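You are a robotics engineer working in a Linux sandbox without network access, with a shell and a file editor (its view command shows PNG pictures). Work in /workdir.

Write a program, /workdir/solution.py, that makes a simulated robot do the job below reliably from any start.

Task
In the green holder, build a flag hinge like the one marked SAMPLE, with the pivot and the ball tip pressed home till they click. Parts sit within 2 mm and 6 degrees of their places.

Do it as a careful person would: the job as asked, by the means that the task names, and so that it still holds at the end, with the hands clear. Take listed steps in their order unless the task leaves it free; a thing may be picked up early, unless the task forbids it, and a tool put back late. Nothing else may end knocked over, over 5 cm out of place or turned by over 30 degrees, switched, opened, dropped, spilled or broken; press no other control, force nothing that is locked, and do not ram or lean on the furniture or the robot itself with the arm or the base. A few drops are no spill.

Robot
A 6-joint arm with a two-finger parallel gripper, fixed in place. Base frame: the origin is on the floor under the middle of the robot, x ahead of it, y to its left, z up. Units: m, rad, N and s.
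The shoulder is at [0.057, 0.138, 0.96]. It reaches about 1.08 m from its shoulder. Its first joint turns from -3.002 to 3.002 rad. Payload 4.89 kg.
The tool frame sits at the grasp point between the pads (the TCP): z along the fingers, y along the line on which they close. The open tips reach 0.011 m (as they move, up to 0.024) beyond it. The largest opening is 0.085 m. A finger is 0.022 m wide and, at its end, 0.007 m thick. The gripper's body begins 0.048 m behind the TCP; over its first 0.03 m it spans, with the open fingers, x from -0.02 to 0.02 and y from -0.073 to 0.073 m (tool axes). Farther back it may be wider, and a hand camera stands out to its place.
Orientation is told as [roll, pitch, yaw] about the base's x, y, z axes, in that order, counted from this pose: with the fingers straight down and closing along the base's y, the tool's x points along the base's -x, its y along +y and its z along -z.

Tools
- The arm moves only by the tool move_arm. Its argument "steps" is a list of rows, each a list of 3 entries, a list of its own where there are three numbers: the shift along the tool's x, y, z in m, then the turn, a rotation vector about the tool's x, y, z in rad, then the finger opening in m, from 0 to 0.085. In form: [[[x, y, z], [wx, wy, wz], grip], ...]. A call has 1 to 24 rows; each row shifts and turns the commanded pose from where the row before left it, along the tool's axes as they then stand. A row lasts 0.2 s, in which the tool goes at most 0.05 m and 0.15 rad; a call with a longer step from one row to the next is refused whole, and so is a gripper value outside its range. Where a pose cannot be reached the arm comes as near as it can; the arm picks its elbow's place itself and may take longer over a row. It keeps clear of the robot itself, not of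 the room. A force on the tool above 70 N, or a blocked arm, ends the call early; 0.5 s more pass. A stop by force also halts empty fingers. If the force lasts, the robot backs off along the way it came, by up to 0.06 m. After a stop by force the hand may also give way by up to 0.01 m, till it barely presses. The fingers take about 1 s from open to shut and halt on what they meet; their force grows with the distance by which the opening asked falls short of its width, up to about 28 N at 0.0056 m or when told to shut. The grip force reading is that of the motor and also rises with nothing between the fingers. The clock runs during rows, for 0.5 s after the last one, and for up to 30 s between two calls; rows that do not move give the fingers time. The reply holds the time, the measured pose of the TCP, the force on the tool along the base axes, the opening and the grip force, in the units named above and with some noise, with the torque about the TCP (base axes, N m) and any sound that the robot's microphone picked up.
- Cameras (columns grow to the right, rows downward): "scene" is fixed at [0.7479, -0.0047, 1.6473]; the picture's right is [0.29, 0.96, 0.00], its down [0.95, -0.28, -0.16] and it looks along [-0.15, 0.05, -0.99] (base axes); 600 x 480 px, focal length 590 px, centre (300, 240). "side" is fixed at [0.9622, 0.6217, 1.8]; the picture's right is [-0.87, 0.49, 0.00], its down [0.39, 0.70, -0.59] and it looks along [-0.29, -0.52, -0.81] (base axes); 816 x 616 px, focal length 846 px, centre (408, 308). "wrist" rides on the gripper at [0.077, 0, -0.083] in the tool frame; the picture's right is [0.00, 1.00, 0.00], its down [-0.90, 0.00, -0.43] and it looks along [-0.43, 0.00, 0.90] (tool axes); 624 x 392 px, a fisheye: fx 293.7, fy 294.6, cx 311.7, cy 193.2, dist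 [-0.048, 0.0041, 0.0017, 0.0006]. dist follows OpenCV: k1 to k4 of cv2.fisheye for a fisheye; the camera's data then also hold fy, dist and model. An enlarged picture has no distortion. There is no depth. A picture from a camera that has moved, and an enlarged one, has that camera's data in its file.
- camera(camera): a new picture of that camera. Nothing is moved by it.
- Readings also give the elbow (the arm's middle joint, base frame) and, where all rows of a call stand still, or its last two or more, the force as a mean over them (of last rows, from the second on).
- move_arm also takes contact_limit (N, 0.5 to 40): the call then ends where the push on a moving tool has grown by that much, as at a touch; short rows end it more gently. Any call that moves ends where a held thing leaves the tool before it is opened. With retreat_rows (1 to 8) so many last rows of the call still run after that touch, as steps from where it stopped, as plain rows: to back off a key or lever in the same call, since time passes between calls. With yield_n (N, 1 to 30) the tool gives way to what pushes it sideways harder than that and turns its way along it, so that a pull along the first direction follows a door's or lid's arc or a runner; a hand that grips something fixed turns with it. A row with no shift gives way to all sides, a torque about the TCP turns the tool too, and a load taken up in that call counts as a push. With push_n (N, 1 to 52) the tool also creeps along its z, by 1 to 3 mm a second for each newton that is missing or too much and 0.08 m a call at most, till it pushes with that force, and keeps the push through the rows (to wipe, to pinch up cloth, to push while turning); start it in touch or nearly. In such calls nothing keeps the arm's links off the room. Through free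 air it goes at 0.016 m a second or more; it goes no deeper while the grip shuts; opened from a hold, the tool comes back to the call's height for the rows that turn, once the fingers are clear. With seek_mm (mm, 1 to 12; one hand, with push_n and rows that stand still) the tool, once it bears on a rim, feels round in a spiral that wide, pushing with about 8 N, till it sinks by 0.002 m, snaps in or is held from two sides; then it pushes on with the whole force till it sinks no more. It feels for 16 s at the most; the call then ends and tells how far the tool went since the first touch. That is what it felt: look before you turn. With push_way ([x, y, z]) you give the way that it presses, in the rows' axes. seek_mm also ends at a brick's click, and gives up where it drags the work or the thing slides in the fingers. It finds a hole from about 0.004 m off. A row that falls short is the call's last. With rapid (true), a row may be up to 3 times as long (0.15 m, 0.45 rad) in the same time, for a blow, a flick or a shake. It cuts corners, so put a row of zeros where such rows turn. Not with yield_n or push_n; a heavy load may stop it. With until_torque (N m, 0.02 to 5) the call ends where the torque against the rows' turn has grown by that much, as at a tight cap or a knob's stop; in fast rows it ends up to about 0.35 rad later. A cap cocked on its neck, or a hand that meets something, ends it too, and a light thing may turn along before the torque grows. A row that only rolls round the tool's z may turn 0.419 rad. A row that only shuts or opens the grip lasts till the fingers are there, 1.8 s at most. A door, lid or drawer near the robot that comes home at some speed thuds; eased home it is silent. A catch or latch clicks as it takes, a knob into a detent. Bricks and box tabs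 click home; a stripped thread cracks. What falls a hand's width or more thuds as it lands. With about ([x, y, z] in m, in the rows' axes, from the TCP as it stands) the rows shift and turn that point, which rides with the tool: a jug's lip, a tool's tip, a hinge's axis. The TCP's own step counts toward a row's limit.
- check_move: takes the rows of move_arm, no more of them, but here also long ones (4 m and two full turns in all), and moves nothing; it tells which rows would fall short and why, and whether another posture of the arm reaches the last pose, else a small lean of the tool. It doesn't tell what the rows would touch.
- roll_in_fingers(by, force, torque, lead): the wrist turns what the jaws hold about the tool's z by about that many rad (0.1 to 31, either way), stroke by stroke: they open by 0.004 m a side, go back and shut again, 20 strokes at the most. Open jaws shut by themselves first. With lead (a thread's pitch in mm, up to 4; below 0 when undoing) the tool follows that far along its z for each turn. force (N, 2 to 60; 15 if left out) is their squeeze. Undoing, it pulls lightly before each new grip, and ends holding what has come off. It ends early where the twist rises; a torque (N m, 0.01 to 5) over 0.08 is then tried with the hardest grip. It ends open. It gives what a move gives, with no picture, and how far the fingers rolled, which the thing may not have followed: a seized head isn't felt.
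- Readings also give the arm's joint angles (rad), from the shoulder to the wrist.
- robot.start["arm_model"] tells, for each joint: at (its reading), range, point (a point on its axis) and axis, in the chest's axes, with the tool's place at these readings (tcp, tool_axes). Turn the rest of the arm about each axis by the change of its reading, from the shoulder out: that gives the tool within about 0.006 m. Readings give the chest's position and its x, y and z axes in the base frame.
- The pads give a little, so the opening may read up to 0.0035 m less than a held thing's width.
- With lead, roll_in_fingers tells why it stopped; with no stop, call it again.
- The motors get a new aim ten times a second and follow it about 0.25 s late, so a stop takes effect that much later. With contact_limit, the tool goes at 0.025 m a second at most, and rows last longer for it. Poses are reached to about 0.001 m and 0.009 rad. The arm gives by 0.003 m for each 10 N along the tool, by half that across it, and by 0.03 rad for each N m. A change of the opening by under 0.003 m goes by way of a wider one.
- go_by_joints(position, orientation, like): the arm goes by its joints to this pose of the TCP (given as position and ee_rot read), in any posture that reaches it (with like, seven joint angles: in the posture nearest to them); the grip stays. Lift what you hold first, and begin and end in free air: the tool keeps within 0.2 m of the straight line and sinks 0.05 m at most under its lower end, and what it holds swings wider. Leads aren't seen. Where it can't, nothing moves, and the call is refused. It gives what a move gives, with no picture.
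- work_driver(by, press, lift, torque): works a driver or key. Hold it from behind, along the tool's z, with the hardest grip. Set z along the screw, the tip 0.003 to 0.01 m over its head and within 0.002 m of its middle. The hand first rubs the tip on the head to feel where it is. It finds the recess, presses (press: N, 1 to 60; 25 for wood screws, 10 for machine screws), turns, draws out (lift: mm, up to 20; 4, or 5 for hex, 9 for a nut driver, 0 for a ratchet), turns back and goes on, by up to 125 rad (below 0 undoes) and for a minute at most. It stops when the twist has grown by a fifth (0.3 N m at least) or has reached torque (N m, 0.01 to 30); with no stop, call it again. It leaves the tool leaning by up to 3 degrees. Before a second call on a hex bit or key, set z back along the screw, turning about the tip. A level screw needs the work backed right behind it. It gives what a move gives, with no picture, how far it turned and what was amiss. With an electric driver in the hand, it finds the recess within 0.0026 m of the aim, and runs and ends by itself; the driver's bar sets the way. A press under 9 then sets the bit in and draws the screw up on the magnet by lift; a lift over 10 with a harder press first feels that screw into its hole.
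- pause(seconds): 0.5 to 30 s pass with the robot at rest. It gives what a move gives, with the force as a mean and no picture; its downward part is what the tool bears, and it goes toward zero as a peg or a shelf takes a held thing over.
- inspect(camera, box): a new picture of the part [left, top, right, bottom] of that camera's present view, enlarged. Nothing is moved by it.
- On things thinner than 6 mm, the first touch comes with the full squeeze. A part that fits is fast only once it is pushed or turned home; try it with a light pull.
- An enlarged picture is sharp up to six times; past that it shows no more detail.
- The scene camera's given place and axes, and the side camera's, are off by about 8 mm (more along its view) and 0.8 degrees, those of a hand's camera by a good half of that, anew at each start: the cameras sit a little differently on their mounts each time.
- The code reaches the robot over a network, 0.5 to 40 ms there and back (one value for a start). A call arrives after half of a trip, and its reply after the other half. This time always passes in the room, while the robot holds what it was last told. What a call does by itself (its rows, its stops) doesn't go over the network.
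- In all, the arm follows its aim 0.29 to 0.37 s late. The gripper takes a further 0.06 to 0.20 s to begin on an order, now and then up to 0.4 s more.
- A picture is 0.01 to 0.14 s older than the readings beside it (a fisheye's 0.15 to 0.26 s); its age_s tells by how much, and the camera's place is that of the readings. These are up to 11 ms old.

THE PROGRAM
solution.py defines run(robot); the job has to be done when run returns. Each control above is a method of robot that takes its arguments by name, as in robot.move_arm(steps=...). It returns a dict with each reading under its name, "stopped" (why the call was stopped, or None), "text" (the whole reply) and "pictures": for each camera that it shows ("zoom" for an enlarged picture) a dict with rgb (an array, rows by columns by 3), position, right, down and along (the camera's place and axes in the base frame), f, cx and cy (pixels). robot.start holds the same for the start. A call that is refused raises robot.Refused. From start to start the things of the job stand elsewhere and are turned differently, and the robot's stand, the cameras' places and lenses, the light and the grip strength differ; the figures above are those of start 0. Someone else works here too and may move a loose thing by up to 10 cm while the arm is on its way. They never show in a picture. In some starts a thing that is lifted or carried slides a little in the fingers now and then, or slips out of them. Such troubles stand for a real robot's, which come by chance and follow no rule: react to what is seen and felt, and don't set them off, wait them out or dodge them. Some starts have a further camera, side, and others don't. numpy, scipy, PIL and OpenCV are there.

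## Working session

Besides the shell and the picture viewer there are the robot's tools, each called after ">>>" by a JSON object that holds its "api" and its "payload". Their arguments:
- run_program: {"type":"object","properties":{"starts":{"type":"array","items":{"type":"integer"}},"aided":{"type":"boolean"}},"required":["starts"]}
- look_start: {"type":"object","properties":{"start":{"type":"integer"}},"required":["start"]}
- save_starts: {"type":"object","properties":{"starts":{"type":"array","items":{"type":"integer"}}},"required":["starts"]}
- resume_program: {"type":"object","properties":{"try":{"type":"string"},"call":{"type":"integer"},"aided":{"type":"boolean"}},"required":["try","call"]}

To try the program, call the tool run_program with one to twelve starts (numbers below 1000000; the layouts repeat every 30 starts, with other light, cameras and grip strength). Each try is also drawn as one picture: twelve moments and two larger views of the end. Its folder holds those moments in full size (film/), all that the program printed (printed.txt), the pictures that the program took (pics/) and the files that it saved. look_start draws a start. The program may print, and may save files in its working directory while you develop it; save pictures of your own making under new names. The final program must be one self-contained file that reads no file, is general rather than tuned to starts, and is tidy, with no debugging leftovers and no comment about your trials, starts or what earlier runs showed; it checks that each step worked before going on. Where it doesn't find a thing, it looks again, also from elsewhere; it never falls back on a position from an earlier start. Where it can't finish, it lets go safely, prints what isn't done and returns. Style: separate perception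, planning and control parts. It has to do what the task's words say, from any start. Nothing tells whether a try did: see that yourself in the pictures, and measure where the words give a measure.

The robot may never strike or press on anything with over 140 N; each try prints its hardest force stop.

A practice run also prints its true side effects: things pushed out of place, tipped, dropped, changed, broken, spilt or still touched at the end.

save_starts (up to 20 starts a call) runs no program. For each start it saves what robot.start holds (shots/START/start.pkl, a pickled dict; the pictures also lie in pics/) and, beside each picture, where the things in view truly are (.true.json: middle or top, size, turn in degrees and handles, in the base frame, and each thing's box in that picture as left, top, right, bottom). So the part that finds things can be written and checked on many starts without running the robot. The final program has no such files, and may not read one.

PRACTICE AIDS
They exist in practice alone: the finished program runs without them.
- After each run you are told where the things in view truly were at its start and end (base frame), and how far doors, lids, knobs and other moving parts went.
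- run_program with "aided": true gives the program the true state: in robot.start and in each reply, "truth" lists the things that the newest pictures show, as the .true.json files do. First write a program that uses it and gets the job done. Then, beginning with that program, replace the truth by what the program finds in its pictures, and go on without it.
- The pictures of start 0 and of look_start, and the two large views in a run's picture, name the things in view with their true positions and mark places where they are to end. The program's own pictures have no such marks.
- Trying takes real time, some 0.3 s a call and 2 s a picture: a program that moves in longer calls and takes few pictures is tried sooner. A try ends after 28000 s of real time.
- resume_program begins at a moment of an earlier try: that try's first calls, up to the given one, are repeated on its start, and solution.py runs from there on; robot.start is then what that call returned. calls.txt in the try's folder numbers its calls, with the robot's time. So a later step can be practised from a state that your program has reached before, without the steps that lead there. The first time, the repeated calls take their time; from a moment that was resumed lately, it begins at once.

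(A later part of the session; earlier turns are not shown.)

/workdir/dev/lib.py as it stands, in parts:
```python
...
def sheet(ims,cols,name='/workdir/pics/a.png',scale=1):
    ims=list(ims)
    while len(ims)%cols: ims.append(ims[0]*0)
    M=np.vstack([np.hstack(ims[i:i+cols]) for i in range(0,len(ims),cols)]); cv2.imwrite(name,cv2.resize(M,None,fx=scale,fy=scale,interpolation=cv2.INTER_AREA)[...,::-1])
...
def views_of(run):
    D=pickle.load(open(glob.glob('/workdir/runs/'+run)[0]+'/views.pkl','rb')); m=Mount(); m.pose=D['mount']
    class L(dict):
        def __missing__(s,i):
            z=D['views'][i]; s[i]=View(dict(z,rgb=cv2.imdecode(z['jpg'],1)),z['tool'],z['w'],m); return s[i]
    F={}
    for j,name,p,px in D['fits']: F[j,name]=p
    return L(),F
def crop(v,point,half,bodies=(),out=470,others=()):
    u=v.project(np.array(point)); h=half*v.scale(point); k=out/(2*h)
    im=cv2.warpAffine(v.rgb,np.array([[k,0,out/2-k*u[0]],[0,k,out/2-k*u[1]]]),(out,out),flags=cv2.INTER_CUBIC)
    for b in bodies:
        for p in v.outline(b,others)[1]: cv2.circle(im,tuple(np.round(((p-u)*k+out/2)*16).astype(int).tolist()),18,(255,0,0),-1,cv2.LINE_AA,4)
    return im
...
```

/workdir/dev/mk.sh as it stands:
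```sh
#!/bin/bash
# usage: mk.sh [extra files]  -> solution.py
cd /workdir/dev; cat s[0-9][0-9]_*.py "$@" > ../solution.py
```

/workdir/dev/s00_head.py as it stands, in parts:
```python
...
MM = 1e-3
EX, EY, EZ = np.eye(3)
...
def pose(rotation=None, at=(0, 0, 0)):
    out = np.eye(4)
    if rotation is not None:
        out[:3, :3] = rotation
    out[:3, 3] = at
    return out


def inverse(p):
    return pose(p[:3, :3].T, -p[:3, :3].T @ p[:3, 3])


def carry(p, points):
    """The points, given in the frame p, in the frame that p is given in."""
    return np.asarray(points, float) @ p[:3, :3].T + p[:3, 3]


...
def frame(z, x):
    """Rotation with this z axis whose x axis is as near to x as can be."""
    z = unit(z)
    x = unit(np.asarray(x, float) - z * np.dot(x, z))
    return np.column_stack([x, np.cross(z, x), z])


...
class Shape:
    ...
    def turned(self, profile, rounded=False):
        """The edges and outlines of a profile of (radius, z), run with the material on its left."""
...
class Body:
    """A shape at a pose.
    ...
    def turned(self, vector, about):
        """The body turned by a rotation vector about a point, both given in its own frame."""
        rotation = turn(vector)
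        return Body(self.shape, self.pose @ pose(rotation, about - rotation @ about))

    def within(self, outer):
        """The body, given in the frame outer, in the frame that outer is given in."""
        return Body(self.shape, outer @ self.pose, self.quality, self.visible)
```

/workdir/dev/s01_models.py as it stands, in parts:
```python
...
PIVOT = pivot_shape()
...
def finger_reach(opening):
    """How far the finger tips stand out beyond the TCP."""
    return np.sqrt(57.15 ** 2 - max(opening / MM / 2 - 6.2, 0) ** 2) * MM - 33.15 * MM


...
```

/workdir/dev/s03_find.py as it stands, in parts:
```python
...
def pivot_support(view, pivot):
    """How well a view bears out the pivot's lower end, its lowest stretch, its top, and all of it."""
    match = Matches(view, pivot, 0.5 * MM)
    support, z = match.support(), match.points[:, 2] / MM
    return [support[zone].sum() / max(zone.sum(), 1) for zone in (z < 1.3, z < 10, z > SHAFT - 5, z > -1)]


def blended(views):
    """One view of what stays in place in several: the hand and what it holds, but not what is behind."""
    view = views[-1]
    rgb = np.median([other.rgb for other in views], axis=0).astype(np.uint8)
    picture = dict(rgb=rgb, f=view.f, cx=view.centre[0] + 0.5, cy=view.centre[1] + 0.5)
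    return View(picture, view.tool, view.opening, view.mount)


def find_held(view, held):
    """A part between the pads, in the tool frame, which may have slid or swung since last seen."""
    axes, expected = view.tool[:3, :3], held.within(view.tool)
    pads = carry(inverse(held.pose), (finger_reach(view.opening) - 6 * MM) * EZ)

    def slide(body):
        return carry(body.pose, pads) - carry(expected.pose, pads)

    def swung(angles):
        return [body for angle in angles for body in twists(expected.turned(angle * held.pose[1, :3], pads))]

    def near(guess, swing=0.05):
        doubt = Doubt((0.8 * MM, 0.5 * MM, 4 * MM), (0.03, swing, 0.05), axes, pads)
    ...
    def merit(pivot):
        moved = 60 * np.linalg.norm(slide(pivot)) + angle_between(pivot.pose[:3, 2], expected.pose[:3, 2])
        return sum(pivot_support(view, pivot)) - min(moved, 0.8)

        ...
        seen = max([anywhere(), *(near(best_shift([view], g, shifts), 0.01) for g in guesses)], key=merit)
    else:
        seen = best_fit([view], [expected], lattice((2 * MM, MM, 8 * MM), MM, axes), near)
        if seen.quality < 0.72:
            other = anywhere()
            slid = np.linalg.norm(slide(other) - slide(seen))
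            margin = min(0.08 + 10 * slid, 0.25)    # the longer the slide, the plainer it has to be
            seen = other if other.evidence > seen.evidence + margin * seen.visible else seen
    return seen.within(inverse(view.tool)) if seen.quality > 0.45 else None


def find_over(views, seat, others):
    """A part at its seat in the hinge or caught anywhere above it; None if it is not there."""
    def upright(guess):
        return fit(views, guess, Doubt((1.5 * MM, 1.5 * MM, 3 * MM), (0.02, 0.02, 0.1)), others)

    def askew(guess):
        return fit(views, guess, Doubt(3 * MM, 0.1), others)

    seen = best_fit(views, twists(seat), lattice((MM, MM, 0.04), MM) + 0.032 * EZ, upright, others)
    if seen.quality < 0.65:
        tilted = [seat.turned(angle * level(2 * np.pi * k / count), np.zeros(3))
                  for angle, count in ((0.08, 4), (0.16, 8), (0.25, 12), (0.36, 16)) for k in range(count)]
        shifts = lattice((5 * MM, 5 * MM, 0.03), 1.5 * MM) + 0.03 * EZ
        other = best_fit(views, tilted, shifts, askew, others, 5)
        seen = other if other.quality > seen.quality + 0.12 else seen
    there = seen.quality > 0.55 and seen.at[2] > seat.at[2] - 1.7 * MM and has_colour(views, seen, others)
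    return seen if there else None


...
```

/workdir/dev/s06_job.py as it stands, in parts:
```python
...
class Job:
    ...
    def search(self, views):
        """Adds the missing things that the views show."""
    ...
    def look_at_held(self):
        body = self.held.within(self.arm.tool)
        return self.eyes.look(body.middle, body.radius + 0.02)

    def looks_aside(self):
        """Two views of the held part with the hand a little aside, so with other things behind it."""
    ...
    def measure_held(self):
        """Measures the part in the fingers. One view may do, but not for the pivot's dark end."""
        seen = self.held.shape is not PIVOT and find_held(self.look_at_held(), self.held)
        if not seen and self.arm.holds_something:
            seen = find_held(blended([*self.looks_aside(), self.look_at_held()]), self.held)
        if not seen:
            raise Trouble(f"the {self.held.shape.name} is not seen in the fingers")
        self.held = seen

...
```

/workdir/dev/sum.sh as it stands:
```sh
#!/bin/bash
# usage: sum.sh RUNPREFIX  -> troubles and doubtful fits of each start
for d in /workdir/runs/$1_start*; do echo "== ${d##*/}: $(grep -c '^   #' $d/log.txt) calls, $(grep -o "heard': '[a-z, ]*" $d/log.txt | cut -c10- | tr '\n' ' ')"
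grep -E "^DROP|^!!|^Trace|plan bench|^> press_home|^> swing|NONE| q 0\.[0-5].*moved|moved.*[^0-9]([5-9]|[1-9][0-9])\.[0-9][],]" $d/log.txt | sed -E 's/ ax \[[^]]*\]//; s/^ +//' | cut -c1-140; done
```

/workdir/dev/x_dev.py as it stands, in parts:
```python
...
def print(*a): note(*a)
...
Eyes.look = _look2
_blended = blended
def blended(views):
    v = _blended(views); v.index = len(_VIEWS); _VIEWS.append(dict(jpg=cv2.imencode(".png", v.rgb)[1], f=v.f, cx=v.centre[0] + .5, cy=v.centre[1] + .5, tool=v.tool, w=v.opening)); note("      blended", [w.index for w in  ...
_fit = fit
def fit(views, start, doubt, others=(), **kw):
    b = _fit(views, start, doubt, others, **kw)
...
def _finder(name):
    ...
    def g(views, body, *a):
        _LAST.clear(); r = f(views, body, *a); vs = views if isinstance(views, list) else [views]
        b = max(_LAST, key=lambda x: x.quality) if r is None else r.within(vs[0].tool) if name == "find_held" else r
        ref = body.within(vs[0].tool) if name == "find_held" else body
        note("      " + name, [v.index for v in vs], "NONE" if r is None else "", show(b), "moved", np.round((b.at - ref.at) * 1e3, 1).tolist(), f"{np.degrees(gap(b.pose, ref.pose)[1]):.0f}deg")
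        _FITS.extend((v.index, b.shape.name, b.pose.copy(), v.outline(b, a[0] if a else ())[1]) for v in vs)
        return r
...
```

>>> {"api": "run_program", "payload": {"starts": [5630,5661,5692,5723,5754,5785,5816,5847,5878,5909,5041,5413]}}

```text
start 5630: the program ran to its end; ended at 405 s after 236 calls; force stops 0; side effects: none; picture: runs/049_start5630/film.png
truly, at the start (base frame, m): short hinge wing middle [0.894, -0.145, 0.773], turned 77.0 degrees; brass washer middle [0.793, 0.143, 0.771], turned -119.0 degrees; black ball race middle [0.771, 0.103, 0.774], turned -119.0 degrees; brass washer middle [0.748, 0.063, 0.771], turned -119.0 degrees; long hinge wing middle [0.712, -0.231, 0.772], turned 127.0 degrees; stepped pivot middle [0.83, 0.109, 0.812], turned -119.0 degrees; ball tip middle [0.806, 0.08, 0.775], turned -93.0 degrees; parts board middle [0.79, 0.092, 0.772], turned -119.0 degrees
truly, at the end (base frame, m): short hinge wing middle [0.86, -0.034, 0.781], turned -90.0 degrees; brass washer middle [0.86, -0.015, 0.805], turned -143.0 degrees; black ball race middle [0.86, -0.015, 0.811], turned -120.0 degrees; brass washer middle [0.86, -0.015, 0.816], turned -109.0 degrees; long hinge wing middle [0.86, 0.019, 0.84], turned 90.0 degrees; stepped pivot middle [0.86, -0.015, 0.823], turned -121.0 degrees; ball tip middle [0.86, -0.015, 0.88], turned -103.0 degrees; parts board middle [0.79, 0.092, 0.772], turned -119.0 degrees; parts board middle [0.82, -0.205, 0.768], turned -90.0 degrees; raking hook middle [1.24, 0.129, 0.937], turned -87.0 degrees
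The hinge is built.

start 5661: the program ran to its end; ended at 495 s after 283 calls; force stops 0; side effects: none; picture: runs/049_start5661/film.png
truly, at the start (base frame, m): short hinge wing middle [0.817, -0.028, 0.763], turned -175.0 degrees; brass washer middle [0.854, 0.297, 0.771], turned -66.0 degrees; black ball race middle [0.873, 0.255, 0.774], turned -66.0 degrees; brass washer middle [0.892, 0.213, 0.771], turned -66.0 degrees; long hinge wing middle [0.715, 0.019, 0.772], turned 36.0 degrees; stepped pivot middle [0.903, 0.307, 0.812], turned -66.0 degrees; ball tip middle [0.93, 0.247, 0.775], turned -66.0 degrees
truly, at the end (base frame, m): short hinge wing middle [0.86, 0.066, 0.781], turned -90.0 degrees; brass washer middle [0.86, 0.084, 0.816], turned -83.0 degrees; black ball race middle [0.86, 0.085, 0.811], turned -65.0 degrees; brass washer middle [0.86, 0.084, 0.805], turned -69.0 degrees; long hinge wing middle [0.86, 0.119, 0.84], turned 90.0 degrees; stepped pivot middle [0.86, 0.085, 0.823], turned -76.0 degrees; ball tip middle [0.86, 0.085, 0.88], turned -76.0 degrees; parts board middle [0.893, 0.264, 0.772], turned -66.0 degrees; parts board middle [0.82, -0.105, 0.768], turned -90.0 degrees; raking hook middle [1.24, 0.229, 0.937], turned -87.0 degrees
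The hinge is built.

start 5692: the program ran to its end; ended at 414 s after 244 calls; force stops 0; side effects: none; picture: runs/049_start5692/film.png
truly, at the start (base frame, m): short hinge wing middle [0.81, -0.328, 0.773], turned -148.0 degrees; brass washer middle [0.868, 0.164, 0.771], turned -87.0 degrees; black ball race middle [0.871, 0.118, 0.774], turned -87.0 degrees; brass washer middle [0.873, 0.072, 0.771], turned -87.0 degrees; long hinge wing middle [0.704, -0.131, 0.772], turned 43.0 degrees; stepped pivot middle [0.918, 0.156, 0.812], turned -87.0 degrees; ball tip middle [0.921, 0.091, 0.775], turned -87.0 degrees; parts board middle [0.82, -0.205, 0.768], turned -90.0 degrees; parts board middle [0.893, 0.119, 0.772], turned -87.0 degrees
truly, at the end (base frame, m): short hinge wing middle [0.86, -0.034, 0.781], turned -90.0 degrees; brass washer middle [0.86, -0.015, 0.805], turned -75.0 degrees; black ball race middle [0.86, -0.015, 0.811], turned -105.0 degrees; brass washer middle [0.86, -0.015, 0.816], turned -91.0 degrees; long hinge wing middle [0.861, 0.019, 0.84], turned 89.0 degrees; stepped pivot middle [0.86, -0.015, 0.823], turned -101.0 degrees; ball tip middle [0.86, -0.015, 0.88], turned -87.0 degrees; parts board middle [0.893, 0.119, 0.772], turned -87.0 degrees; parts board middle [0.82, -0.205, 0.768], turned -90.0 degrees; raking hook middle [1.24, 0.129, 0.937], turned -87.0 degrees
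truly, parts that move: press ram slides from 0 (shut) to 86 (open) mm: -0 at the start, -0 to -0 on the way, -0 at the end; hinge's free leaf turns from 178 (shut) to 0 (open) degrees: -0 at the start, -0 to -0 on the way, -0 at the end
The hinge is built.

start 5723: the program ran to its end; ended at 410 s after 235 calls; force stops 0; side effects: none; picture: runs/049_start5723/film.png
truly, at the start (base frame, m): short hinge wing middle [0.764, -0.206, 0.773], turned 68.0 degrees; brass washer middle [0.903, 0.164, 0.771], turned -109.0 degrees; black ball race middle [0.889, 0.12, 0.774], turned -109.0 degrees; brass washer middle [0.874, 0.076, 0.771], turned -109.0 degrees; long hinge wing middle [0.943, -0.288, 0.772], turned 73.0 degrees; stepped pivot middle [0.946, 0.138, 0.812], turned -109.0 degrees; ball tip middle [0.943, 0.104, 0.775], turned 1.0 degrees
truly, at the end (base frame, m): short hinge wing middle [0.91, -0.084, 0.781], turned -90.0 degrees; brass washer middle [0.91, -0.065, 0.816], turned -130.0 degrees; black ball race middle [0.91, -0.065, 0.811], turned -106.0 degrees; brass washer middle [0.91, -0.065, 0.805], turned -120.0 degrees; long hinge wing middle [0.909, -0.031, 0.84], turned 91.0 degrees; stepped pivot middle [0.91, -0.065, 0.823], turned -120.0 degrees; ball tip middle [0.91, -0.065, 0.88], turned -14.0 degrees; parts board middle [0.909, 0.113, 0.772], turned -109.0 degrees; parts board middle [0.87, -0.255, 0.768], turned -90.0 degrees; raking hook middle [1.29, 0.079, 0.937], turned -87.0 degrees
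truly, parts that move: press ram slides from 0 (shut) to 86 (open) mm: -0 at the start, -0 to -0 on the way, -0 at the end; hinge's free leaf turns from 178 (shut) to 0 (open) degrees: -0 at the start, -0 to -0 on the way, -0 at the end
The hinge is built.

start 5754: the program ran to its end; ended at 409 s after 238 calls; force stops 0; side effects: none; picture: runs/049_start5754/film.png
truly, at the start (base frame, m): short hinge wing middle [0.895, -0.344, 0.773], turned -162.0 degrees; brass washer middle [0.796, 0.218, 0.771], turned -119.0 degrees; black ball race middle [0.774, 0.178, 0.774], turned -119.0 degrees; brass washer middle [0.751, 0.138, 0.771], turned -119.0 degrees; long hinge wing middle [0.941, -0.217, 0.772], turned -114.0 degrees; stepped pivot middle [0.834, 0.185, 0.812], turned -119.0 degrees; ball tip middle [0.802, 0.128, 0.775], turned -119.0 degrees; parts board middle [0.87, -0.205, 0.768], turned -90.0 degrees
truly, at the end (base frame, m): short hinge wing middle [0.91, -0.034, 0.781], turned -90.0 degrees; brass washer middle [0.91, -0.016, 0.816], turned -150.0 degrees; black ball race middle [0.91, -0.016, 0.811], turned -133.0 degrees; brass washer middle [0.91, -0.016, 0.805], turned -127.0 degrees; long hinge wing middle [0.91, 0.019, 0.84], turned 90.0 degrees; stepped pivot middle [0.91, -0.015, 0.823], turned -131.0 degrees; ball tip middle [0.91, -0.015, 0.88], turned -140.0 degrees; parts board middle [0.793, 0.168, 0.772], turned -119.0 degrees; parts board middle [0.87, -0.205, 0.768], turned -90.0 degrees; raking hook middle [1.29, 0.129, 0.937], turned -87.0 degrees
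truly, parts that move: press ram slides from 0 (shut) to 86 (open) mm: -0 at the start, -0 to -0 on the way, -0 at the end; hinge's free leaf turns from 178 (shut) to 0 (open) degrees: -0 at the start, -0 to -0 on the way, -0 at the end
The hinge is built.

start 5785: the program ran to its end; ended at 403 s after 228 calls; force stops 0; side effects: none; picture: runs/049_start5785/film.png
truly, at the start (base frame, m): short hinge wing middle [0.889, -0.241, 0.773], turned -65.0 degrees; brass washer middle [0.736, 0.255, 0.771], turned -98.0 degrees; black ball race middle [0.73, 0.21, 0.774], turned -98.0 degrees; brass washer middle [0.723, 0.164, 0.771], turned -98.0 degrees; long hinge wing middle [0.784, 0.01, 0.772], turned -48.0 degrees; stepped pivot middle [0.783, 0.238, 0.812], turned -98.0 degrees; ball tip middle [0.78, 0.148, 0.775], turned 95.0 degrees
truly, at the end (base frame, m): short hinge wing middle [0.91, 0.066, 0.781], turned -90.0 degrees; brass washer middle [0.91, 0.085, 0.805], turned -105.0 degrees; black ball race middle [0.91, 0.085, 0.811], turned -105.0 degrees; brass washer middle [0.91, 0.085, 0.816], turned -111.0 degrees; long hinge wing middle [0.91, 0.119, 0.84], turned 90.0 degrees; stepped pivot middle [0.91, 0.085, 0.823], turned -105.0 degrees; ball tip middle [0.91, 0.085, 0.88], turned 87.0 degrees; parts board middle [0.751, 0.207, 0.772], turned -98.0 degrees; parts board middle [0.87, -0.105, 0.768], turned -90.0 degrees; raking hook middle [1.29, 0.229, 0.937], turned -87.0 degrees
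truly, parts that move: press ram slides from 0 (shut) to 86 (open) mm: -0 at the start, -0 to -0 on the way, -0 at the end; hinge's free leaf turns from 178 (shut) to 0 (open) degrees: -0 at the start, -0 to -0 on the way, -0 at the end
The hinge is built.

start 5816: the program ran to its end; ended at 403 s after 237 calls; force stops 0; side effects: none; picture: runs/049_start5816/film.png
truly, at the start (base frame, m): short hinge wing middle [0.725, -0.025, 0.783], turned -41.0 degrees; brass washer middle [0.905, 0.23, 0.771], turned -78.0 degrees; black ball race middle [0.915, 0.185, 0.774], turned -78.0 degrees; brass washer middle [0.925, 0.141, 0.771], turned -78.0 degrees; long hinge wing middle [0.785, -0.247, 0.772], turned -22.0 degrees; stepped pivot middle [0.956, 0.23, 0.812], turned -78.0 degrees; ball tip middle [0.984, 0.149, 0.775], turned 124.0 degrees
truly, at the end (base frame, m): short hinge wing middle [0.86, 0.016, 0.781], turned -90.0 degrees; brass washer middle [0.86, 0.034, 0.816], turned -78.0 degrees; black ball race middle [0.86, 0.034, 0.811], turned -78.0 degrees; brass washer middle [0.86, 0.035, 0.805], turned -90.0 degrees; long hinge wing middle [0.86, 0.069, 0.84], turned 91.0 degrees; stepped pivot middle [0.86, 0.035, 0.823], turned -84.0 degrees; ball tip middle [0.86, 0.035, 0.88], turned 125.0 degrees; parts board middle [0.771, -0.04, 0.768], turned -77.0 degrees; parts board middle [0.937, 0.191, 0.772], turned -77.0 degrees; raking hook middle [1.24, 0.179, 0.937], turned -87.0 degrees
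truly, parts that move: press ram slides from 0 (shut) to 86 (open) mm: -0 at the start, -0 to -0 on the way, -0 at the end; hinge's free leaf turns from 178 (shut) to 0 (open) degrees: -0 at the start, -0 to -0 on the way, -0 at the end
The hinge is built.

start 5847: the program ran to its end; ended at 402 s after 233 calls; force stops 0; side effects: none; picture: runs/049_start5847/film.png
truly, at the start (base frame, m): short hinge wing middle [0.885, -0.167, 0.773], turned 27.0 degrees; brass washer middle [0.698, 0.125, 0.771], turned -72.0 degrees; black ball race middle [0.712, 0.081, 0.774], turned -72.0 degrees; brass washer middle [0.726, 0.037, 0.771], turned -72.0 degrees; long hinge wing middle [0.714, -0.139, 0.772], turned 124.0 degrees; stepped pivot middle [0.748, 0.129, 0.812], turned -72.0 degrees; ball tip middle [0.761, 0.077, 0.775], turned 93.0 degrees; parts board middle [0.733, 0.088, 0.772], turned -72.0 degrees; parts board middle [0.82, -0.255, 0.768], turned -90.0 degrees
truly, at the end (base frame, m): short hinge wing middle [0.86, -0.084, 0.781], turned -90.0 degrees; brass washer middle [0.86, -0.065, 0.816], turned -77.0 degrees; black ball race middle [0.86, -0.065, 0.811], turned -77.0 degrees; brass washer middle [0.86, -0.065, 0.805], turned -77.0 degrees; long hinge wing middle [0.86, -0.031, 0.84], turned 90.0 degrees; stepped pivot middle [0.86, -0.065, 0.823], turned -92.0 degrees; ball tip middle [0.86, -0.065, 0.88], turned 77.0 degrees; parts board middle [0.733, 0.088, 0.772], turned -72.0 degrees; parts board middle [0.82, -0.255, 0.768], turned -90.0 degrees; raking hook middle [1.24, 0.079, 0.937], turned -87.0 degrees
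The hinge is built.

start 5878: the program ran to its end; ended at 397 s after 230 calls; force stops 0; side effects: none; picture: runs/049_start5878/film.png
truly, at the start (base frame, m): short hinge wing middle [0.695, -0.072, 0.773], turned -100.0 degrees; brass washer middle [0.812, 0.281, 0.771], turned -119.0 degrees; black ball race middle [0.79, 0.24, 0.774], turned -119.0 degrees; brass washer middle [0.768, 0.2, 0.771], turned -119.0 degrees; long hinge wing middle [0.901, -0.108, 0.772], turned -66.0 degrees; stepped pivot middle [0.85, 0.247, 0.812], turned -119.0 degrees; ball tip middle [0.833, 0.22, 0.775], turned -119.0 degrees; parts board middle [0.82, -0.105, 0.768], turned -90.0 degrees
truly, at the end (base frame, m): short hinge wing middle [0.86, 0.066, 0.781], turned -90.0 degrees; brass washer middle [0.86, 0.084, 0.816], turned -120.0 degrees; black ball race middle [0.86, 0.084, 0.811], turned -138.0 degrees; brass washer middle [0.86, 0.084, 0.805], turned -123.0 degrees; long hinge wing middle [0.86, 0.119, 0.84], turned 90.0 degrees; stepped pivot middle [0.86, 0.085, 0.823], turned -135.0 degrees; ball tip middle [0.86, 0.085, 0.88], turned -128.0 degrees; parts board middle [0.809, 0.23, 0.772], turned -119.0 degrees; parts board middle [0.82, -0.105, 0.768], turned -90.0 degrees; raking hook middle [1.24, 0.229, 0.937], turned -87.0 degrees
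truly, parts that move: press ram slides from 0 (shut) to 86 (open) mm: -0 at the start, -0 to -0 on the way, -0 at the end
The hinge is built.

start 5909: the program ran to its end; ended at 717 s after 391 calls; force stops 0; side effects: none; picture: runs/049_start5909/film.png
truly, at the start (base frame, m): short hinge wing middle [0.854, -0.16, 0.773], turned -44.0 degrees; brass washer middle [0.757, 0.236, 0.771], turned -125.0 degrees; black ball race middle [0.731, 0.199, 0.774], turned -125.0 degrees; brass washer middle [0.705, 0.161, 0.771], turned -125.0 degrees; long hinge wing middle [0.676, -0.152, 0.772], turned 40.0 degrees; stepped pivot middle [0.791, 0.2, 0.812], turned -125.0 degrees; ball tip middle [0.741, 0.122, 0.775], turned -23.0 degrees; parts board middle [0.77, -0.205, 0.768], turned -90.0 degrees
truly, at the end (base frame, m): short hinge wing middle [0.81, -0.034, 0.781], turned -90.0 degrees; brass washer middle [0.81, -0.015, 0.805], turned -134.0 degrees; black ball race middle [0.81, -0.015, 0.811], turned -134.0 degrees; brass washer middle [0.81, -0.015, 0.816], turned -134.0 degrees; long hinge wing middle [0.81, 0.019, 0.84], turned 90.0 degrees; stepped pivot middle [0.81, -0.015, 0.823], turned -138.0 degrees; ball tip middle [0.81, -0.015, 0.88], turned -45.0 degrees; parts board middle [0.749, 0.186, 0.772], turned -125.0 degrees; parts board middle [0.77, -0.205, 0.768], turned -90.0 degrees; raking hook middle [1.19, 0.129, 0.937], turned -87.0 degrees
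truly, parts that move: press ram slides from 0 (shut) to 86 (open) mm: -0 at the start, -0 to -0 on the way, -0 at the end
The hinge is built.

start 5041: the program ran to its end; ended at 404 s after 234 calls; force stops 0; side effects: none; picture: runs/049_start5041/film.png
truly, at the start (base frame, m): short hinge wing middle [0.866, -0.048, 0.778], turned 12.0 degrees; brass washer middle [0.797, 0.2, 0.771], turned -123.0 degrees; black ball race middle [0.772, 0.161, 0.774], turned -123.0 degrees; brass washer middle [0.747, 0.123, 0.771], turned -123.0 degrees; long hinge wing middle [0.924, -0.278, 0.772], turned -166.0 degrees; stepped pivot middle [0.832, 0.164, 0.812], turned -123.0 degrees; ball tip middle [0.796, 0.109, 0.775], turned -123.0 degrees; parts board middle [0.79, 0.149, 0.772], turned -123.0 degrees
truly, at the end (base frame, m): short hinge wing middle [0.91, 0.016, 0.781], turned -90.0 degrees; brass washer middle [0.91, 0.034, 0.805], turned -157.0 degrees; black ball race middle [0.91, 0.034, 0.811], turned -134.0 degrees; brass washer middle [0.91, 0.035, 0.816], turned -129.0 degrees; long hinge wing middle [0.91, 0.069, 0.84], turned 90.0 degrees; stepped pivot middle [0.91, 0.035, 0.823], turned -135.0 degrees; ball tip middle [0.91, 0.035, 0.88], turned -131.0 degrees; parts board middle [0.79, 0.149, 0.772], turned -123.0 degrees; parts board middle [0.87, -0.155, 0.768], turned -90.0 degrees; raking hook middle [1.29, 0.179, 0.937], turned -87.0 degrees
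truly, parts that move: press ram slides from 0 (shut) to 86 (open) mm: -0 at the start, -0 to -0 on the way, -0 at the end; hinge's free leaf turns from 178 (shut) to 0 (open) degrees: -0 at the start, -0 to -0 on the way, -0 at the end
The hinge is built.

start 5413: the program ran to its end; ended at 412 s after 230 calls; force stops 0; side effects: none; picture: runs/049_start5413/film.png
truly, at the start (base frame, m): short hinge wing middle [0.823, -0.071, 0.783], turned 66.0 degrees; brass washer middle [0.798, 0.265, 0.771], turned -88.0 degrees; black ball race middle [0.799, 0.219, 0.774], turned -88.0 degrees; brass washer middle [0.801, 0.173, 0.771], turned -88.0 degrees; long hinge wing middle [0.961, -0.125, 0.772], turned 84.0 degrees; stepped pivot middle [0.847, 0.256, 0.812], turned -88.0 degrees; ball tip middle [0.849, 0.191, 0.775], turned -88.0 degrees
truly, at the end (base frame, m): short hinge wing middle [0.96, 0.066, 0.781], turned -90.0 degrees; brass washer middle [0.96, 0.085, 0.805], turned -74.0 degrees; black ball race middle [0.96, 0.085, 0.811], turned -134.0 degrees; brass washer middle [0.96, 0.085, 0.816], turned -44.0 degrees; long hinge wing middle [0.96, 0.119, 0.84], turned 90.0 degrees; stepped pivot middle [0.96, 0.085, 0.823], turned -120.0 degrees; ball tip middle [0.96, 0.085, 0.88], turned -102.0 degrees; parts board middle [0.848, -0.039, 0.768], turned -97.0 degrees; parts board middle [0.821, 0.22, 0.772], turned -88.0 degrees; raking hook middle [1.34, 0.229, 0.937], turned -87.0 degrees
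truly, parts that move: press ram slides from 0 (shut) to 86 (open) mm: -0 at the start, -0 to -0 on the way, -0 at the end; hinge's free leaf turns from 178 (shut) to 0 (open) degrees: -0 at the start, -0 to -0 on the way, -0 at the end
The hinge is built.
```

```bash
cd /workdir; dev/sum.sh 049; for d in runs/049_*; do echo $d; grep -E "blended|find_held.*pivot" $d/log.txt | cut -c1-160; done
```

```text
== 049_start5041: 234 calls, snap snap 
== 049_start5413: 230 calls, snap snap 
== 049_start5630: 236 calls, snap snap 
== 049_start5661: 283 calls, snap snap 
plan bench cost 2.00 snug True tool z [-0.32, 0.18, -0.93] y [-0.94, 0.05, 0.33] 2.3s
plan bench cost 2.67 snug True tool z [-0.27, 0.17, -0.95] y [-0.96, 0.04, 0.28] 2.5s
== 049_start5692: 244 calls, snap snap 
find_again [20, 21]  pivot [917.6, 155.8, 762.4] yaw -90.8 q 0.59 moved [-1.1, 0.3, 3.8] 4deg
== 049_start5723: 235 calls, snap snap 
find_again [19]  washer [872.8, 76.2, 765.0] yaw -102.8 q 0.82 moved [-1.1, 0.6, -5.6] 0deg
find_again [28]  washer [874.8, 74.9, 765.6] yaw -103.3 q 0.85 moved [0.9, -0.8, -5.0] 0deg
== 049_start5754: 238 calls, snap snap 
find_again [19]  washer [796.5, 218.0, 764.9] yaw -110.4 q 1.00 moved [0.8, -0.3, -5.5] 0deg
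find_again [40]  washer [795.3, 220.7, 764.7] yaw -103.4 q 0.82 moved [-1.7, 2.7, -5.7] 5deg
== 049_start5785: 228 calls, snap snap 
== 049_start5816: 237 calls, snap snap 
== 049_start5847: 233 calls, snap snap 
== 049_start5878: 230 calls, snap snap 
== 049_start5909: 391 calls, snap snap 
!! the arm was stopped on its way: stopped in row 16: the held thing left the tool; the commanded pose is now the measured one
find_over [51, 52] NONE long wing [810.3, -15.6, 816.3] yaw 94.1 q 0.17 moved [-0.1, -0.3, -1.5] 24deg
plan bench cost 2.29 snug True tool z [-0.35, 0.42, -0.84] y [0.16, 0.91, 0.39] 1.5s
plan bench cost 2.67 snug True tool z [-0.36, 0.38, -0.85] y [0.17, 0.92, 0.34] 1.2s
!! the arm was stopped while pushing: stopped in row 1: the held thing left the tool; the commanded pose is now the measured one
find_over [63, 64] NONE long wing [811.4, -18.3, 822.3] yaw 90.8 q 0.18 moved [1.0, -3.1, 4.5] 23deg
plan bench cost 2.67 snug True tool z [-0.23, 0.47, -0.85] y [0.18, 0.88, 0.43] 1.4s
plan bench cost 0.89 snug True tool z [-0.0, -0.0, -1.0] y [-0.26, 0.97, -0.0] 5.2s
!! the fingers met something beside the long wing
find_over [75, 76] NONE long wing [806.9, -17.5, 815.7] yaw 90.9 q 0.17 moved [-3.4, -2.3, -2.1] 21deg
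plan bench cost 2.67 snug True tool z [-0.24, 0.47, -0.85] y [0.18, 0.88, 0.43] 1.4s
plan bench cost 4.00 snug True tool z [-0.16, 0.42, -0.89] y [0.19, 0.9, 0.39] 1.0s
!! no free way for the arm
find_over [87, 88] NONE long wing [806.4, -19.5, 820.4] yaw 92.1 q 0.17 moved [-4.0, -4.2, 2.7] 21deg
plan bench cost 2.29 snug True tool z [-0.34, 0.47, -0.81] y [0.18, 0.88, 0.43] 1.5s
plan bench cost 3.20 snug True tool z [-0.36, 0.39, -0.85] y [0.19, 0.92, 0.34] 1.4s
runs/049_start5041
      blended [25, 26, 27] -> 28
      find_held [28]  pivot [909.6, 35.2, 838.4] ax [0.007, 0.01, 1.0] yaw -134.8 q 0.83 moved [-0.9, -1.0, 0.4] 1deg
runs/049_start5413
      blended [25, 26, 27] -> 28
      find_held [28]  pivot [958.4, 82.0, 834.9] ax [0.012, 0.008, 1.0] yaw -119.8 q 0.71 moved [-0.5, -0.5, -0.1] 1deg
runs/049_start5630
      blended [22, 23, 24] -> 25
      find_held [25]  pivot [859.0, -15.2, 839.2] ax [0.009, 0.004, 1.0] yaw -119.6 q 0.89 moved [-0.7, -1.5, 0.8] 1deg
runs/049_start5661
      blended [27, 28, 29] -> 30
      find_held [30]  pivot [860.2, 86.0, 832.1] ax [0.004, 0.007, 1.0] yaw -75.0 q 0.77 moved [0.2, -0.2, -0.7] 1deg
runs/049_start5692
      blended [22, 23, 24] -> 25
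      find_held [25]  pivot [859.8, -13.7, 834.6] ax [-0.002, 0.003, 1.0] yaw -105.0 q 0.78 moved [-0.4, 0.8, 0.1] 0deg
runs/049_start5723
      blended [22, 23, 24] -> 25
      find_held [25]  pivot [910.4, -66.0, 834.6] ax [0.01, 0.016, 1.0] yaw -120.1 q 0.75 moved [-0.8, -1.1, 0.1] 1deg
runs/049_start5754
      blended [22, 23, 24] -> 25
      find_held [25]  pivot [907.9, -15.8, 834.6] ax [0.017, -0.005, 1.0] yaw -135.2 q 0.74 moved [-0.9, -0.0, -1.0] 1deg
runs/049_start5785
      blended [22, 23, 24] -> 25
      find_held [25]  pivot [911.0, 84.0, 834.2] ax [0.009, 0.014, 1.0] yaw -104.8 q 0.87 moved [0.1, -0.7, -0.8] 1deg
runs/049_start5816
      blended [22, 23, 24] -> 25
      find_held [25]  pivot [862.5, 33.1, 835.2] ax [0.004, 0.006, 1.0] yaw -75.0 q 0.79 moved [-0.2, -0.2, -0.2] 0deg
runs/049_start5847
      blended [22, 23, 24] -> 25
      find_held [25]  pivot [859.2, -63.9, 834.5] ax [0.014, 0.01, 1.0] yaw -89.9 q 0.78 moved [-0.5, -1.0, -0.8] 1deg
runs/049_start5878
      blended [22, 23, 24] -> 25
      find_held [25]  pivot [856.8, 85.7, 836.0] ax [0.04, -0.025, 0.999] yaw -135.0 q 0.77 moved [-2.6, 2.0, -1.3] 3deg
runs/049_start5909
      blended [22, 23, 24] -> 25
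      find_held [25]  pivot [808.8, -16.7, 834.9] ax [0.005, 0.004, 1.0] yaw -134.8 q 0.78 moved [-0.4, -0.4, 0.2] 1deg
```

```bash
cd /workdir; grep -n -B14 -A16 "find_held \[25\]" runs/049_start5878/log.txt | cut -c1-150; cat > /tmp/e1.py <<'EOF'
exec(open('/workdir/dev/lib.py').read())
ims=[]
for run in ('049_start5878','049_start5754'):
    V,F=views_of(run); b=Body(PIVOT,F[25,'pivot']); held=b.within(inverse(V[25].tool))
    for i in (22,24,25):
        x=held.within(V[i].tool); ims.append(crop(V[i],x.middle,0.05,[]))
    ims.append(crop(V[25],b.middle,0.05,[b]))
sheet(ims,4,scale=1)
EOF
python /tmp/e1.py; grep -n "def sheet" -A6 dev/lib.py
```

```text
119-   #63 t112.2 [4]  p[849.7, 247.2, 850.6] F[-0.2, 0.07, 0.16] w0.0099 g31.4  
120-   #64 t114.4 [8]  p[849.7, 246.2, 898.6] F[0.14, -0.16, -0.44] w0.0099 g31.4  
121-> set_down
122-> line_up
123-   #65 t117.9 [14]  p[859.9, 85.0, 928.4] F[-0.01, -0.18, -0.5] w0.0099 g31.5  
124-> measure_held
125-> looks_aside
126-   #66 t119.3 [4]  p[845.3, 69.6, 928.9] F[0.14, 0.03, -0.63] w0.0099 g31.7  
127-   #67 view 22 rss 316
128-   #68 t121.0 [5]  p[874.4, 100.8, 927.2] F[0.15, 0.31, -0.67] w0.0099 g31.8  
129-   #69 view 23 rss 317
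130-   #70 t122.5 [4]  p[859.1, 84.6, 928.0] F[-0.14, -0.21, -0.61] w0.0099 g31.8  
131-   #71 view 24 rss 317
132-      blended [22, 23, 24] -> 25
133:      find_held [25]  pivot [856.8, 85.7, 836.0] ax [0.04, -0.025, 0.999] yaw -135.0 q 0.77 moved [-2.6, 2.0, -1.3] 3deg
134-   #72 t124.9 [4]  p[859.0, 86.4, 900.2] F[0.42, 0.23, -0.86] w0.0099 g31.5  
135-   #73 t128.9 [17] push_n=5 p[858.3, 86.6, 874.1] F[-0.21, -0.06, 0.13] w0.0099 g32.0  
136-   #74 t130.8 [6] push_n=5 p[858.3, 86.7, 869.3] F[-0.31, -0.23, 1.02] w0.0099 g31.8  
137-   #75 t132.0 [3] push_n=5 p[858.8, 86.5, 866.5] F[-0.57, -0.15, 0.63] w0.0099 g32.0  
138-   #76 t133.0 [2] push_n=5 p[858.4, 86.7, 863.6] F[-0.45, -0.07, 0.54] w0.0099 g31.8  
139-   #77 t134.0 [2] push_n=2.5 p[858.4, 86.5, 862.6] F[-0.15, 0.01, 0.33] w0.0099 g32.1  
140-   #78 t135.0 [2] push_n=2.5 p[858.3, 86.6, 862.1] F[-0.2, -0.03, 0.37] w0.0099 g32.2  
141-   #79 t136.1 [2] push_n=2.5 p[858.3, 86.6, 862.0] F[-0.08, -0.09, 2.01] w0.0099 g31.9  
142-> press
143-   #80 t137.9 [6] push_n=8 p[858.5, 86.6, 860.9] F[-0.38, -0.38, 5.9] w0.0099 g31.9  {'heard': 'snap'}
144-   #81 t139.7 [6] push_n=12 p[859.0, 86.2, 860.8] F[-0.59, -0.74, 10.89] w0.0099 g31.7  
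145-   #82 t141.1 [4] push_n=2 p[859.2, 86.0, 860.6] F[0.25, -0.37, 2.98] w0.0099 g32.4  
146-> release pivot [860.2, 84.4, 770.4] ax [0.0, 0.003, 1.0] yaw -134.9 q 0.00
147-   #83 t142.8 [4]  p[859.2, 86.0, 860.7] F[-0.22, 0.0, 0.08] w0.0197 g0.0  
148-   #84 t144.6 [6]  p[858.3, 86.0, 911.6] F[-0.06, -0.24, 0.04] w0.0197 g0.1  
149-> review
9:def sheet(ims,cols,name='/workdir/pics/a.png',scale=1):
10-    ims=list(ims)
11-    while len(ims)%cols: ims.append(ims[0]*0)
12-    M=np.vstack([np.hstack(ims[i:i+cols]) for i in range(0,len(ims),cols)]); cv2.imwrite(name,cv2.resize(M,None,fx=scale,fy=scale,interpolation=cv2.INTER_AREA)[...,::-1])
13-def show(b): return f"{b.shape.name} {np.round(b.at*1e3,2)} axis {np.round(b.pose[:3,2],3)} yaw {np.degrees(heading(b.pose[:3,0])):.1f} q {b.quality:.2f}"
14-def views_of(run):
15-    D=pickle.load(open(glob.glob('/workdir/runs/'+run)[0]+'/views.pkl','rb')); m=Mount(); m.pose=D['mount']
```

View /workdir/pics/a.png

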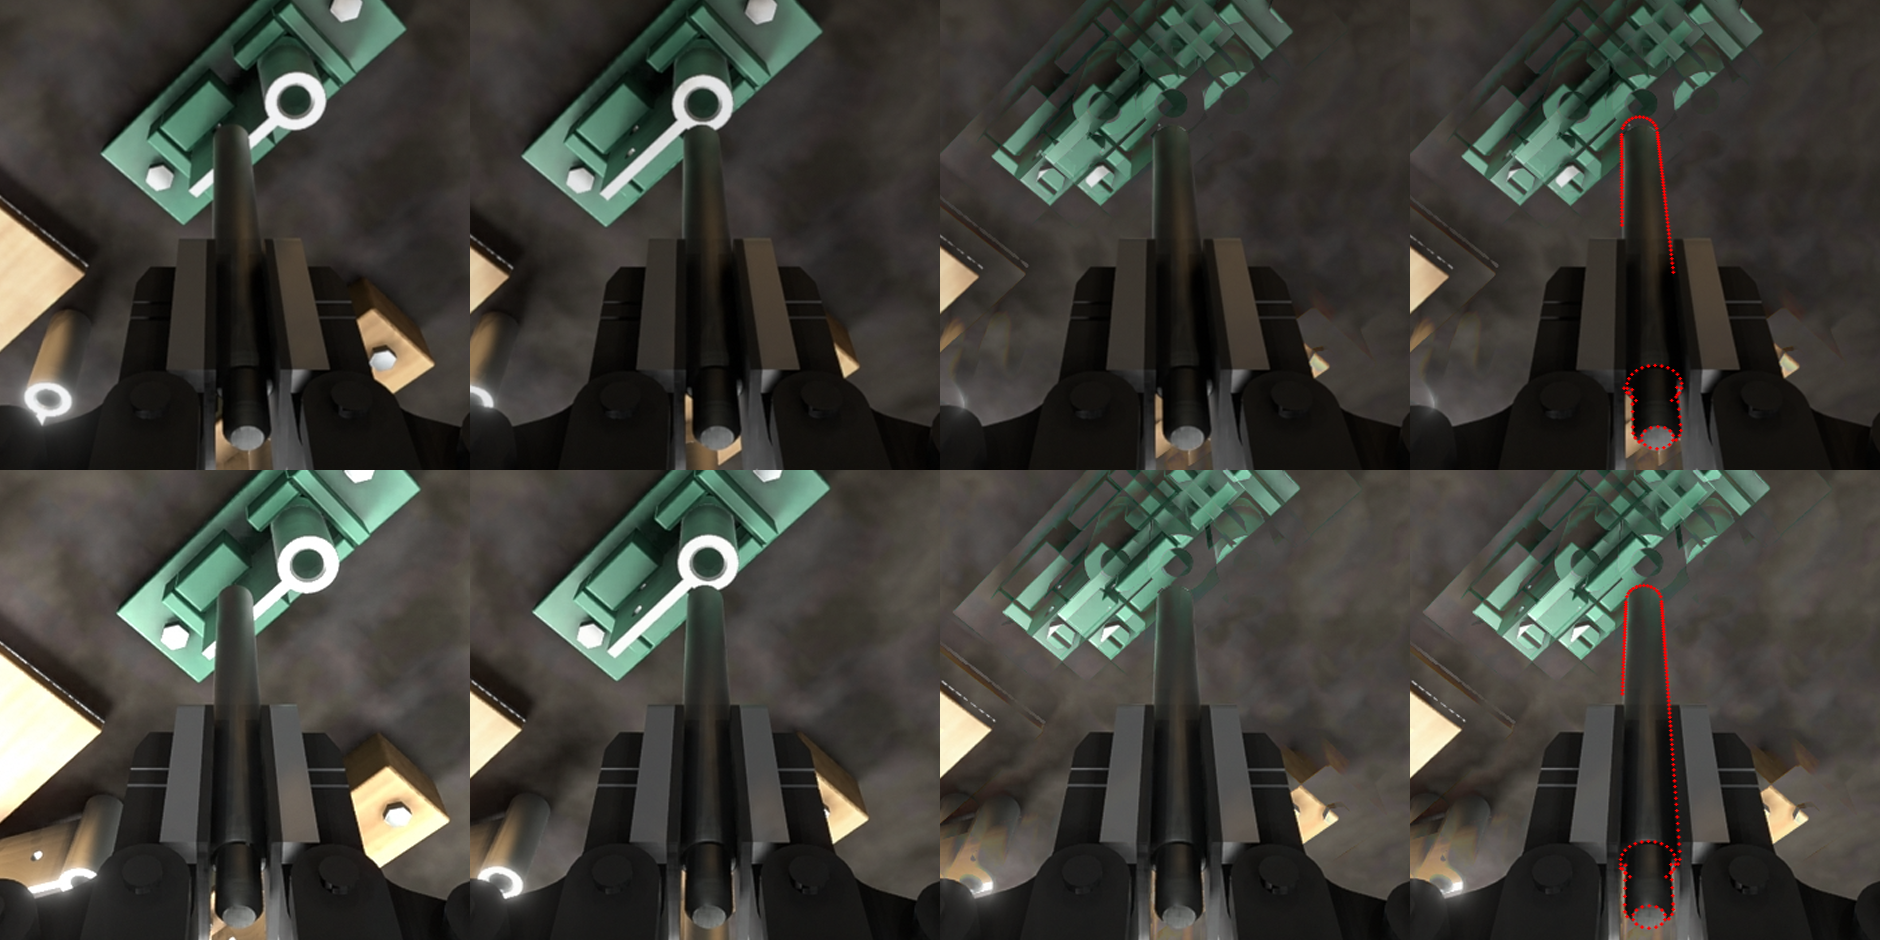

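```bash
cd /workdir/dev; cp s03_find.py /tmp/s03_blend.py; python - <<'EOF'
def sub(path, old, new, count=1):
    s = open(path).read()
    assert s.count(old) == count, (path, old, s.count(old))
    open(path, 'w').write(s.replace(old, new))
F='s03_find.py'; J='s06_job.py'
s=open(F).read()
a,b=s.index("def blended("),s.index("def find_held(")
s=s[:a]+s[b:]
a,b=s.index("def find_held("),s.index("def find_over(")
t=s[a:b]
t=t.replace('''def find_held(view, held):
    """A part between the pads, in the tool frame, which may have slid or swung since last seen."""
    axes, expected = view.tool[:3, :3], held.within(view.tool)
    pads = carry(inverse(held.pose), (finger_reach(view.opening) - 6 * MM) * EZ)
''','''def find_held(views, held):
    """A part between the pads, in the tool frame, which may have slid or swung since last seen.

    The part rides with the camera, so all views count as taken from where the last one was.
    """
    last = views[-1]
    for view in views:
        view.tool, view.hand = last.tool, last.hand
    axes, expected = last.tool[:3, :3], held.within(last.tool)
    pads = carry(inverse(held.pose), (finger_reach(last.opening) - 6 * MM) * EZ)
''').replace("[view]","views").replace("seen.within(inverse(view.tool))","seen.within(inverse(last.tool))")
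t=t.replace("return sum(pivot_support(view, pivot)) - min(moved, 0.8)","return np.mean([sum(pivot_support(view, pivot)) for view in views]) - min(moved, 0.8)")
open(F,'w').write(s[:a]+t+s[b:])
sub(J,"find_held(self.look_at_held(), self.held)","find_held([self.look_at_held()], self.held)")
sub(J,"find_held(blended([*self.looks_aside(), self.look_at_held()]), self.held)","find_held([*self.looks_aside(), self.look_at_held()], self.held)")
s=open('x_dev.py').read(); a,b=s.index("_blended = blended"),s.index("_fit = fit\n"); s=s[:a]+s[b:]; s=s.replace("vs[0].tool","vs[-1].tool"); open('x_dev.py','w').write(s)
EOF
./mk.sh; python tidy.py; head -5 lib.py; cat > /tmp/e2.py <<'EOF'
exec(open('/workdir/dev/lib.py').read())
import sys
src=open('/tmp/s03_blend.py').read(); exec(src[src.index("def blended("):src.index("def find_over(")].replace("def find_held","def find_held1"))
rng=np.random.default_rng(1); out=[]
runs=sorted(glob.glob('/workdir/runs/049_*'))+glob.glob('/workdir/runs/046_*')+glob.glob('/workdir/runs/048_*')
for d in runs[int(sys.argv[1])::2]:
    log=open(d+'/log.txt').read(); V,F=views_of(d.split('/')[-1])
    m=re.search(r'blended (\[.*?\]) -> (\d+)\n.*moved (\[.*?\])',log); idx,k=eval(m[1]),int(m[2])
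    views=[V[i] for i in idx]; B=V[k]; tool=B.tool
    b=Body(PIVOT,F[k,'pivot'])
    if '5878' in d: b=Body(PIVOT,pose(frame(EZ,b.pose[:3,0]),b.at-np.array(eval(m[3]))*MM))
    held=b.within(inverse(tool))
    t=time.time(); ref=find_held(views,held); dt=time.time()-t
    print(d[-13:],'joint vs logged',((ref.at-held.at)*1e3).round(1),'q %.2f'%ref.quality,'%.1fs'%dt,[round(pivot_support(v,ref.within(tool))[0],2) for v in views],flush=True)
    pads=carry(inverse(ref.pose),(finger_reach(B.opening)-6*MM)*EZ); row=[]
    for swing,slide in ((0.05,0),(-0.05,0),(0.12,3),(-0.12,-3),(0,8),(0,-8)):
        p=ref.turned(swing*ref.pose[1,:3],pads); p=Body(PIVOT,p.pose@pose(None,slide*MM*EZ))
        rs=[find_held(views,p),find_held1(B,p),find_held1(views[-1],p)]
        row.append([round(float(np.hypot(*(r.within(tool).at-ref.within(tool).at)[:2])*1e3),1) if r else -1 for r in rs])
    print('     joint',[r[0] for r in row],'blend',[r[1] for r in row],'single',[r[2] for r in row],flush=True)
EOF
(OMP_NUM_THREADS=1 python /tmp/e2.py 0 > /tmp/e2_0.txt 2>&1 &  OMP_NUM_THREADS=1 python /tmp/e2.py 1 > /tmp/e2_1.txt 2>&1; wait); cat /tmp/e2_0.txt /tmp/e2_1.txt | sed 's/np.float64//g'
```

```text
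lines 2282 long [] trailing []
unused []
attrs never read []
suspicious ['print(f"Mishap: {trouble}.")', 'print(f"The hand could not be drawn back: {trouble}.")', 'print("The hinge is built.")', 'print(f"Not done: fitting the {\', \'.join(left)}." if left else "Not done: truing up the long wing.")']
import glob,pickle,time,sys,json,re
for _f in sorted(glob.glob('/workdir/dev/s[0-9][0-9]_*.py')): exec(compile(open(_f).read(),_f,'exec'))
np.set_printoptions(suppress=True,linewidth=170,precision=3)
def draw(v,bodies,k=1,others=()):
    im=cv2.resize(v.rgb,None,fx=k,fy=k,interpolation=cv2.INTER_CUBIC)
049_start5041 joint vs logged [ 0.1 -0.  -0.1] q 0.85 2.4s [(1.0), (1.0), (0.83)]
     joint [0.0, 0.0, 0.1, 0.0, 0.1, 0.1] blend [0.0, 0.2, 0.0, 0.0, 0.1, 0.0] single [0.1, 0.0, 0.0, 0.1, 0.0, 0.1]
049_start5630 joint vs logged [ 0.2 -0.  -0.1] q 0.89 2.2s [(1.0), (0.77), (0.85)]
     joint [0.0, 0.0, 0.0, 0.1, 0.0, 0.1] blend [0.0, 0.0, 0.1, 0.2, 0.0, 0.1] single [0.1, 0.1, 0.1, 0.1, 0.1, 0.1]
049_start5692 joint vs logged [-0.2  0.1  0.1] q 0.74 2.3s [(0.8), (0.98), (0.85)]
     joint [0.1, 0.1, 0.1, 0.9, 0.1, 0.5] blend [0.4, 0.4, 0.5, 0.5, 0.6, 0.3] single [0.3, 0.3, 0.1, 0.4, 0.2, 0.5]
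049_start5754 joint vs logged [-0.1  0.1  0.3] q 0.74 2.1s [(0.62), (0.78), (0.62)]
     joint [0.0, 0.0, 0.0, 0.1, 0.0, 0.1] blend [0.2, 0.2, 0.3, 0.2, 0.2, 0.2] single [0.1, 0.1, 10.9, 11.1, 0.1, 11.2]
049_start5816 joint vs logged [0.1 0.  0.2] q 0.78 2.1s [(1.0), (0.81), (0.91)]
     joint [0.2, 0.2, 0.3, 0.8, 0.4, 0.6] blend [0.1, 0.1, 0.3, 0.2, 0.3, 0.6] single [0.2, 0.2, 0.4, 0.2, 0.4, 0.0]
049_start5878 joint vs logged [ 1.4 -0.1  0.4] q 0.75 2.0s [(0.54), (0.61), (0.69)]
     joint [0.0, 0.0, 0.1, 0.0, 0.1, 0.0] blend [2.0, 1.9, 1.9, 1.9, 2.0, 1.9] single [0.2, 0.4, 0.2, 0.2, 0.2, 0.3]
046_start3310 joint vs logged [-0.4 -0.1  1.3] q 0.82 1.7s [(0.8), (0.89), (0.7)]
     joint [0.1, 0.8, 0.1, 4.3, 0.1, 0.1] blend [0.4, 1.1, 7.5, 3.7, 0.2, 19.8] single [4.0, 3.4, 7.6, 4.5, 0.1, 4.2]
049_start5413 joint vs logged [ 0.1  0.1 -0. ] q 0.73 2.5s [(0.84), (0.69), (0.62)]
     joint [0.0, 0.0, 0.0, 0.2, 0.1, 0.1] blend [0.1, 0.2, 0.1, 0.1, 0.2, 0.1] single [0.1, 0.1, 0.2, 0.2, 0.2, 0.2]
049_start5661 joint vs logged [0.1 0.2 0. ] q 0.75 2.3s [(1.0), (0.75), (0.85)]
     joint [0.1, 0.0, 0.1, 0.0, 0.2, 0.4] blend [0.4, 0.4, 0.6, 0.6, 0.5, 0.3] single [0.1, 0.1, 0.1, 0.3, 0.1, 0.3]
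049_start5723 joint vs logged [ 0.4  0.2 -0.1] q 0.80 2.3s [(1.0), (0.85), (0.69)]
     joint [0.0, 0.0, 0.1, 0.0, 0.2, 0.0] blend [0.3, 0.3, 0.3, 0.4, 0.2, 0.4] single [0.3, 0.3, 0.0, 0.3, 0.3, 0.3]
049_start5785 joint vs logged [0.1 0.2 0.2] q 0.89 2.1s [(1.0), (1.0), (0.92)]
     joint [0.1, 0.1, 0.0, 0.1, 0.0, 0.1] blend [0.4, 0.4, 0.4, 0.4, 0.4, 0.5] single [0.1, 0.1, 0.1, 0.2, 0.1, 0.1]
049_start5847 joint vs logged [-0.2  0.   0.2] q 0.84 2.3s [(1.0), (0.92), (0.85)]
     joint [0.1, 0.1, 0.0, 0.0, 0.0, 0.1] blend [0.6, 0.6, 0.6, 0.6, 0.6, 0.6] single [0.1, 0.1, 0.1, 0.1, 0.1, 0.2]
049_start5909 joint vs logged [-0.1 -0.   0. ] q 0.78 2.0s [(1.0), (0.76), (0.84)]
     joint [0.0, 0.0, 0.0, 0.1, 0.0, 0.1] blend [0.1, 0.0, 0.2, 0.1, 0.1, 0.1] single [0.1, 0.1, 0.0, 0.1, 0.0, 1.1]
048_start3310 joint vs logged [-0.  -0.   0.1] q 0.66 2.0s [(0.92), (0.91), (0.92)]
     joint [1.2, 0.0, 0.0, 1.2, 0.0, 1.5] blend [0.1, 0.1, 0.1, 0.1, 0.1, 0.1] single [0.2, 0.2, 0.1, 0.3, 0.0, 2.4]
```

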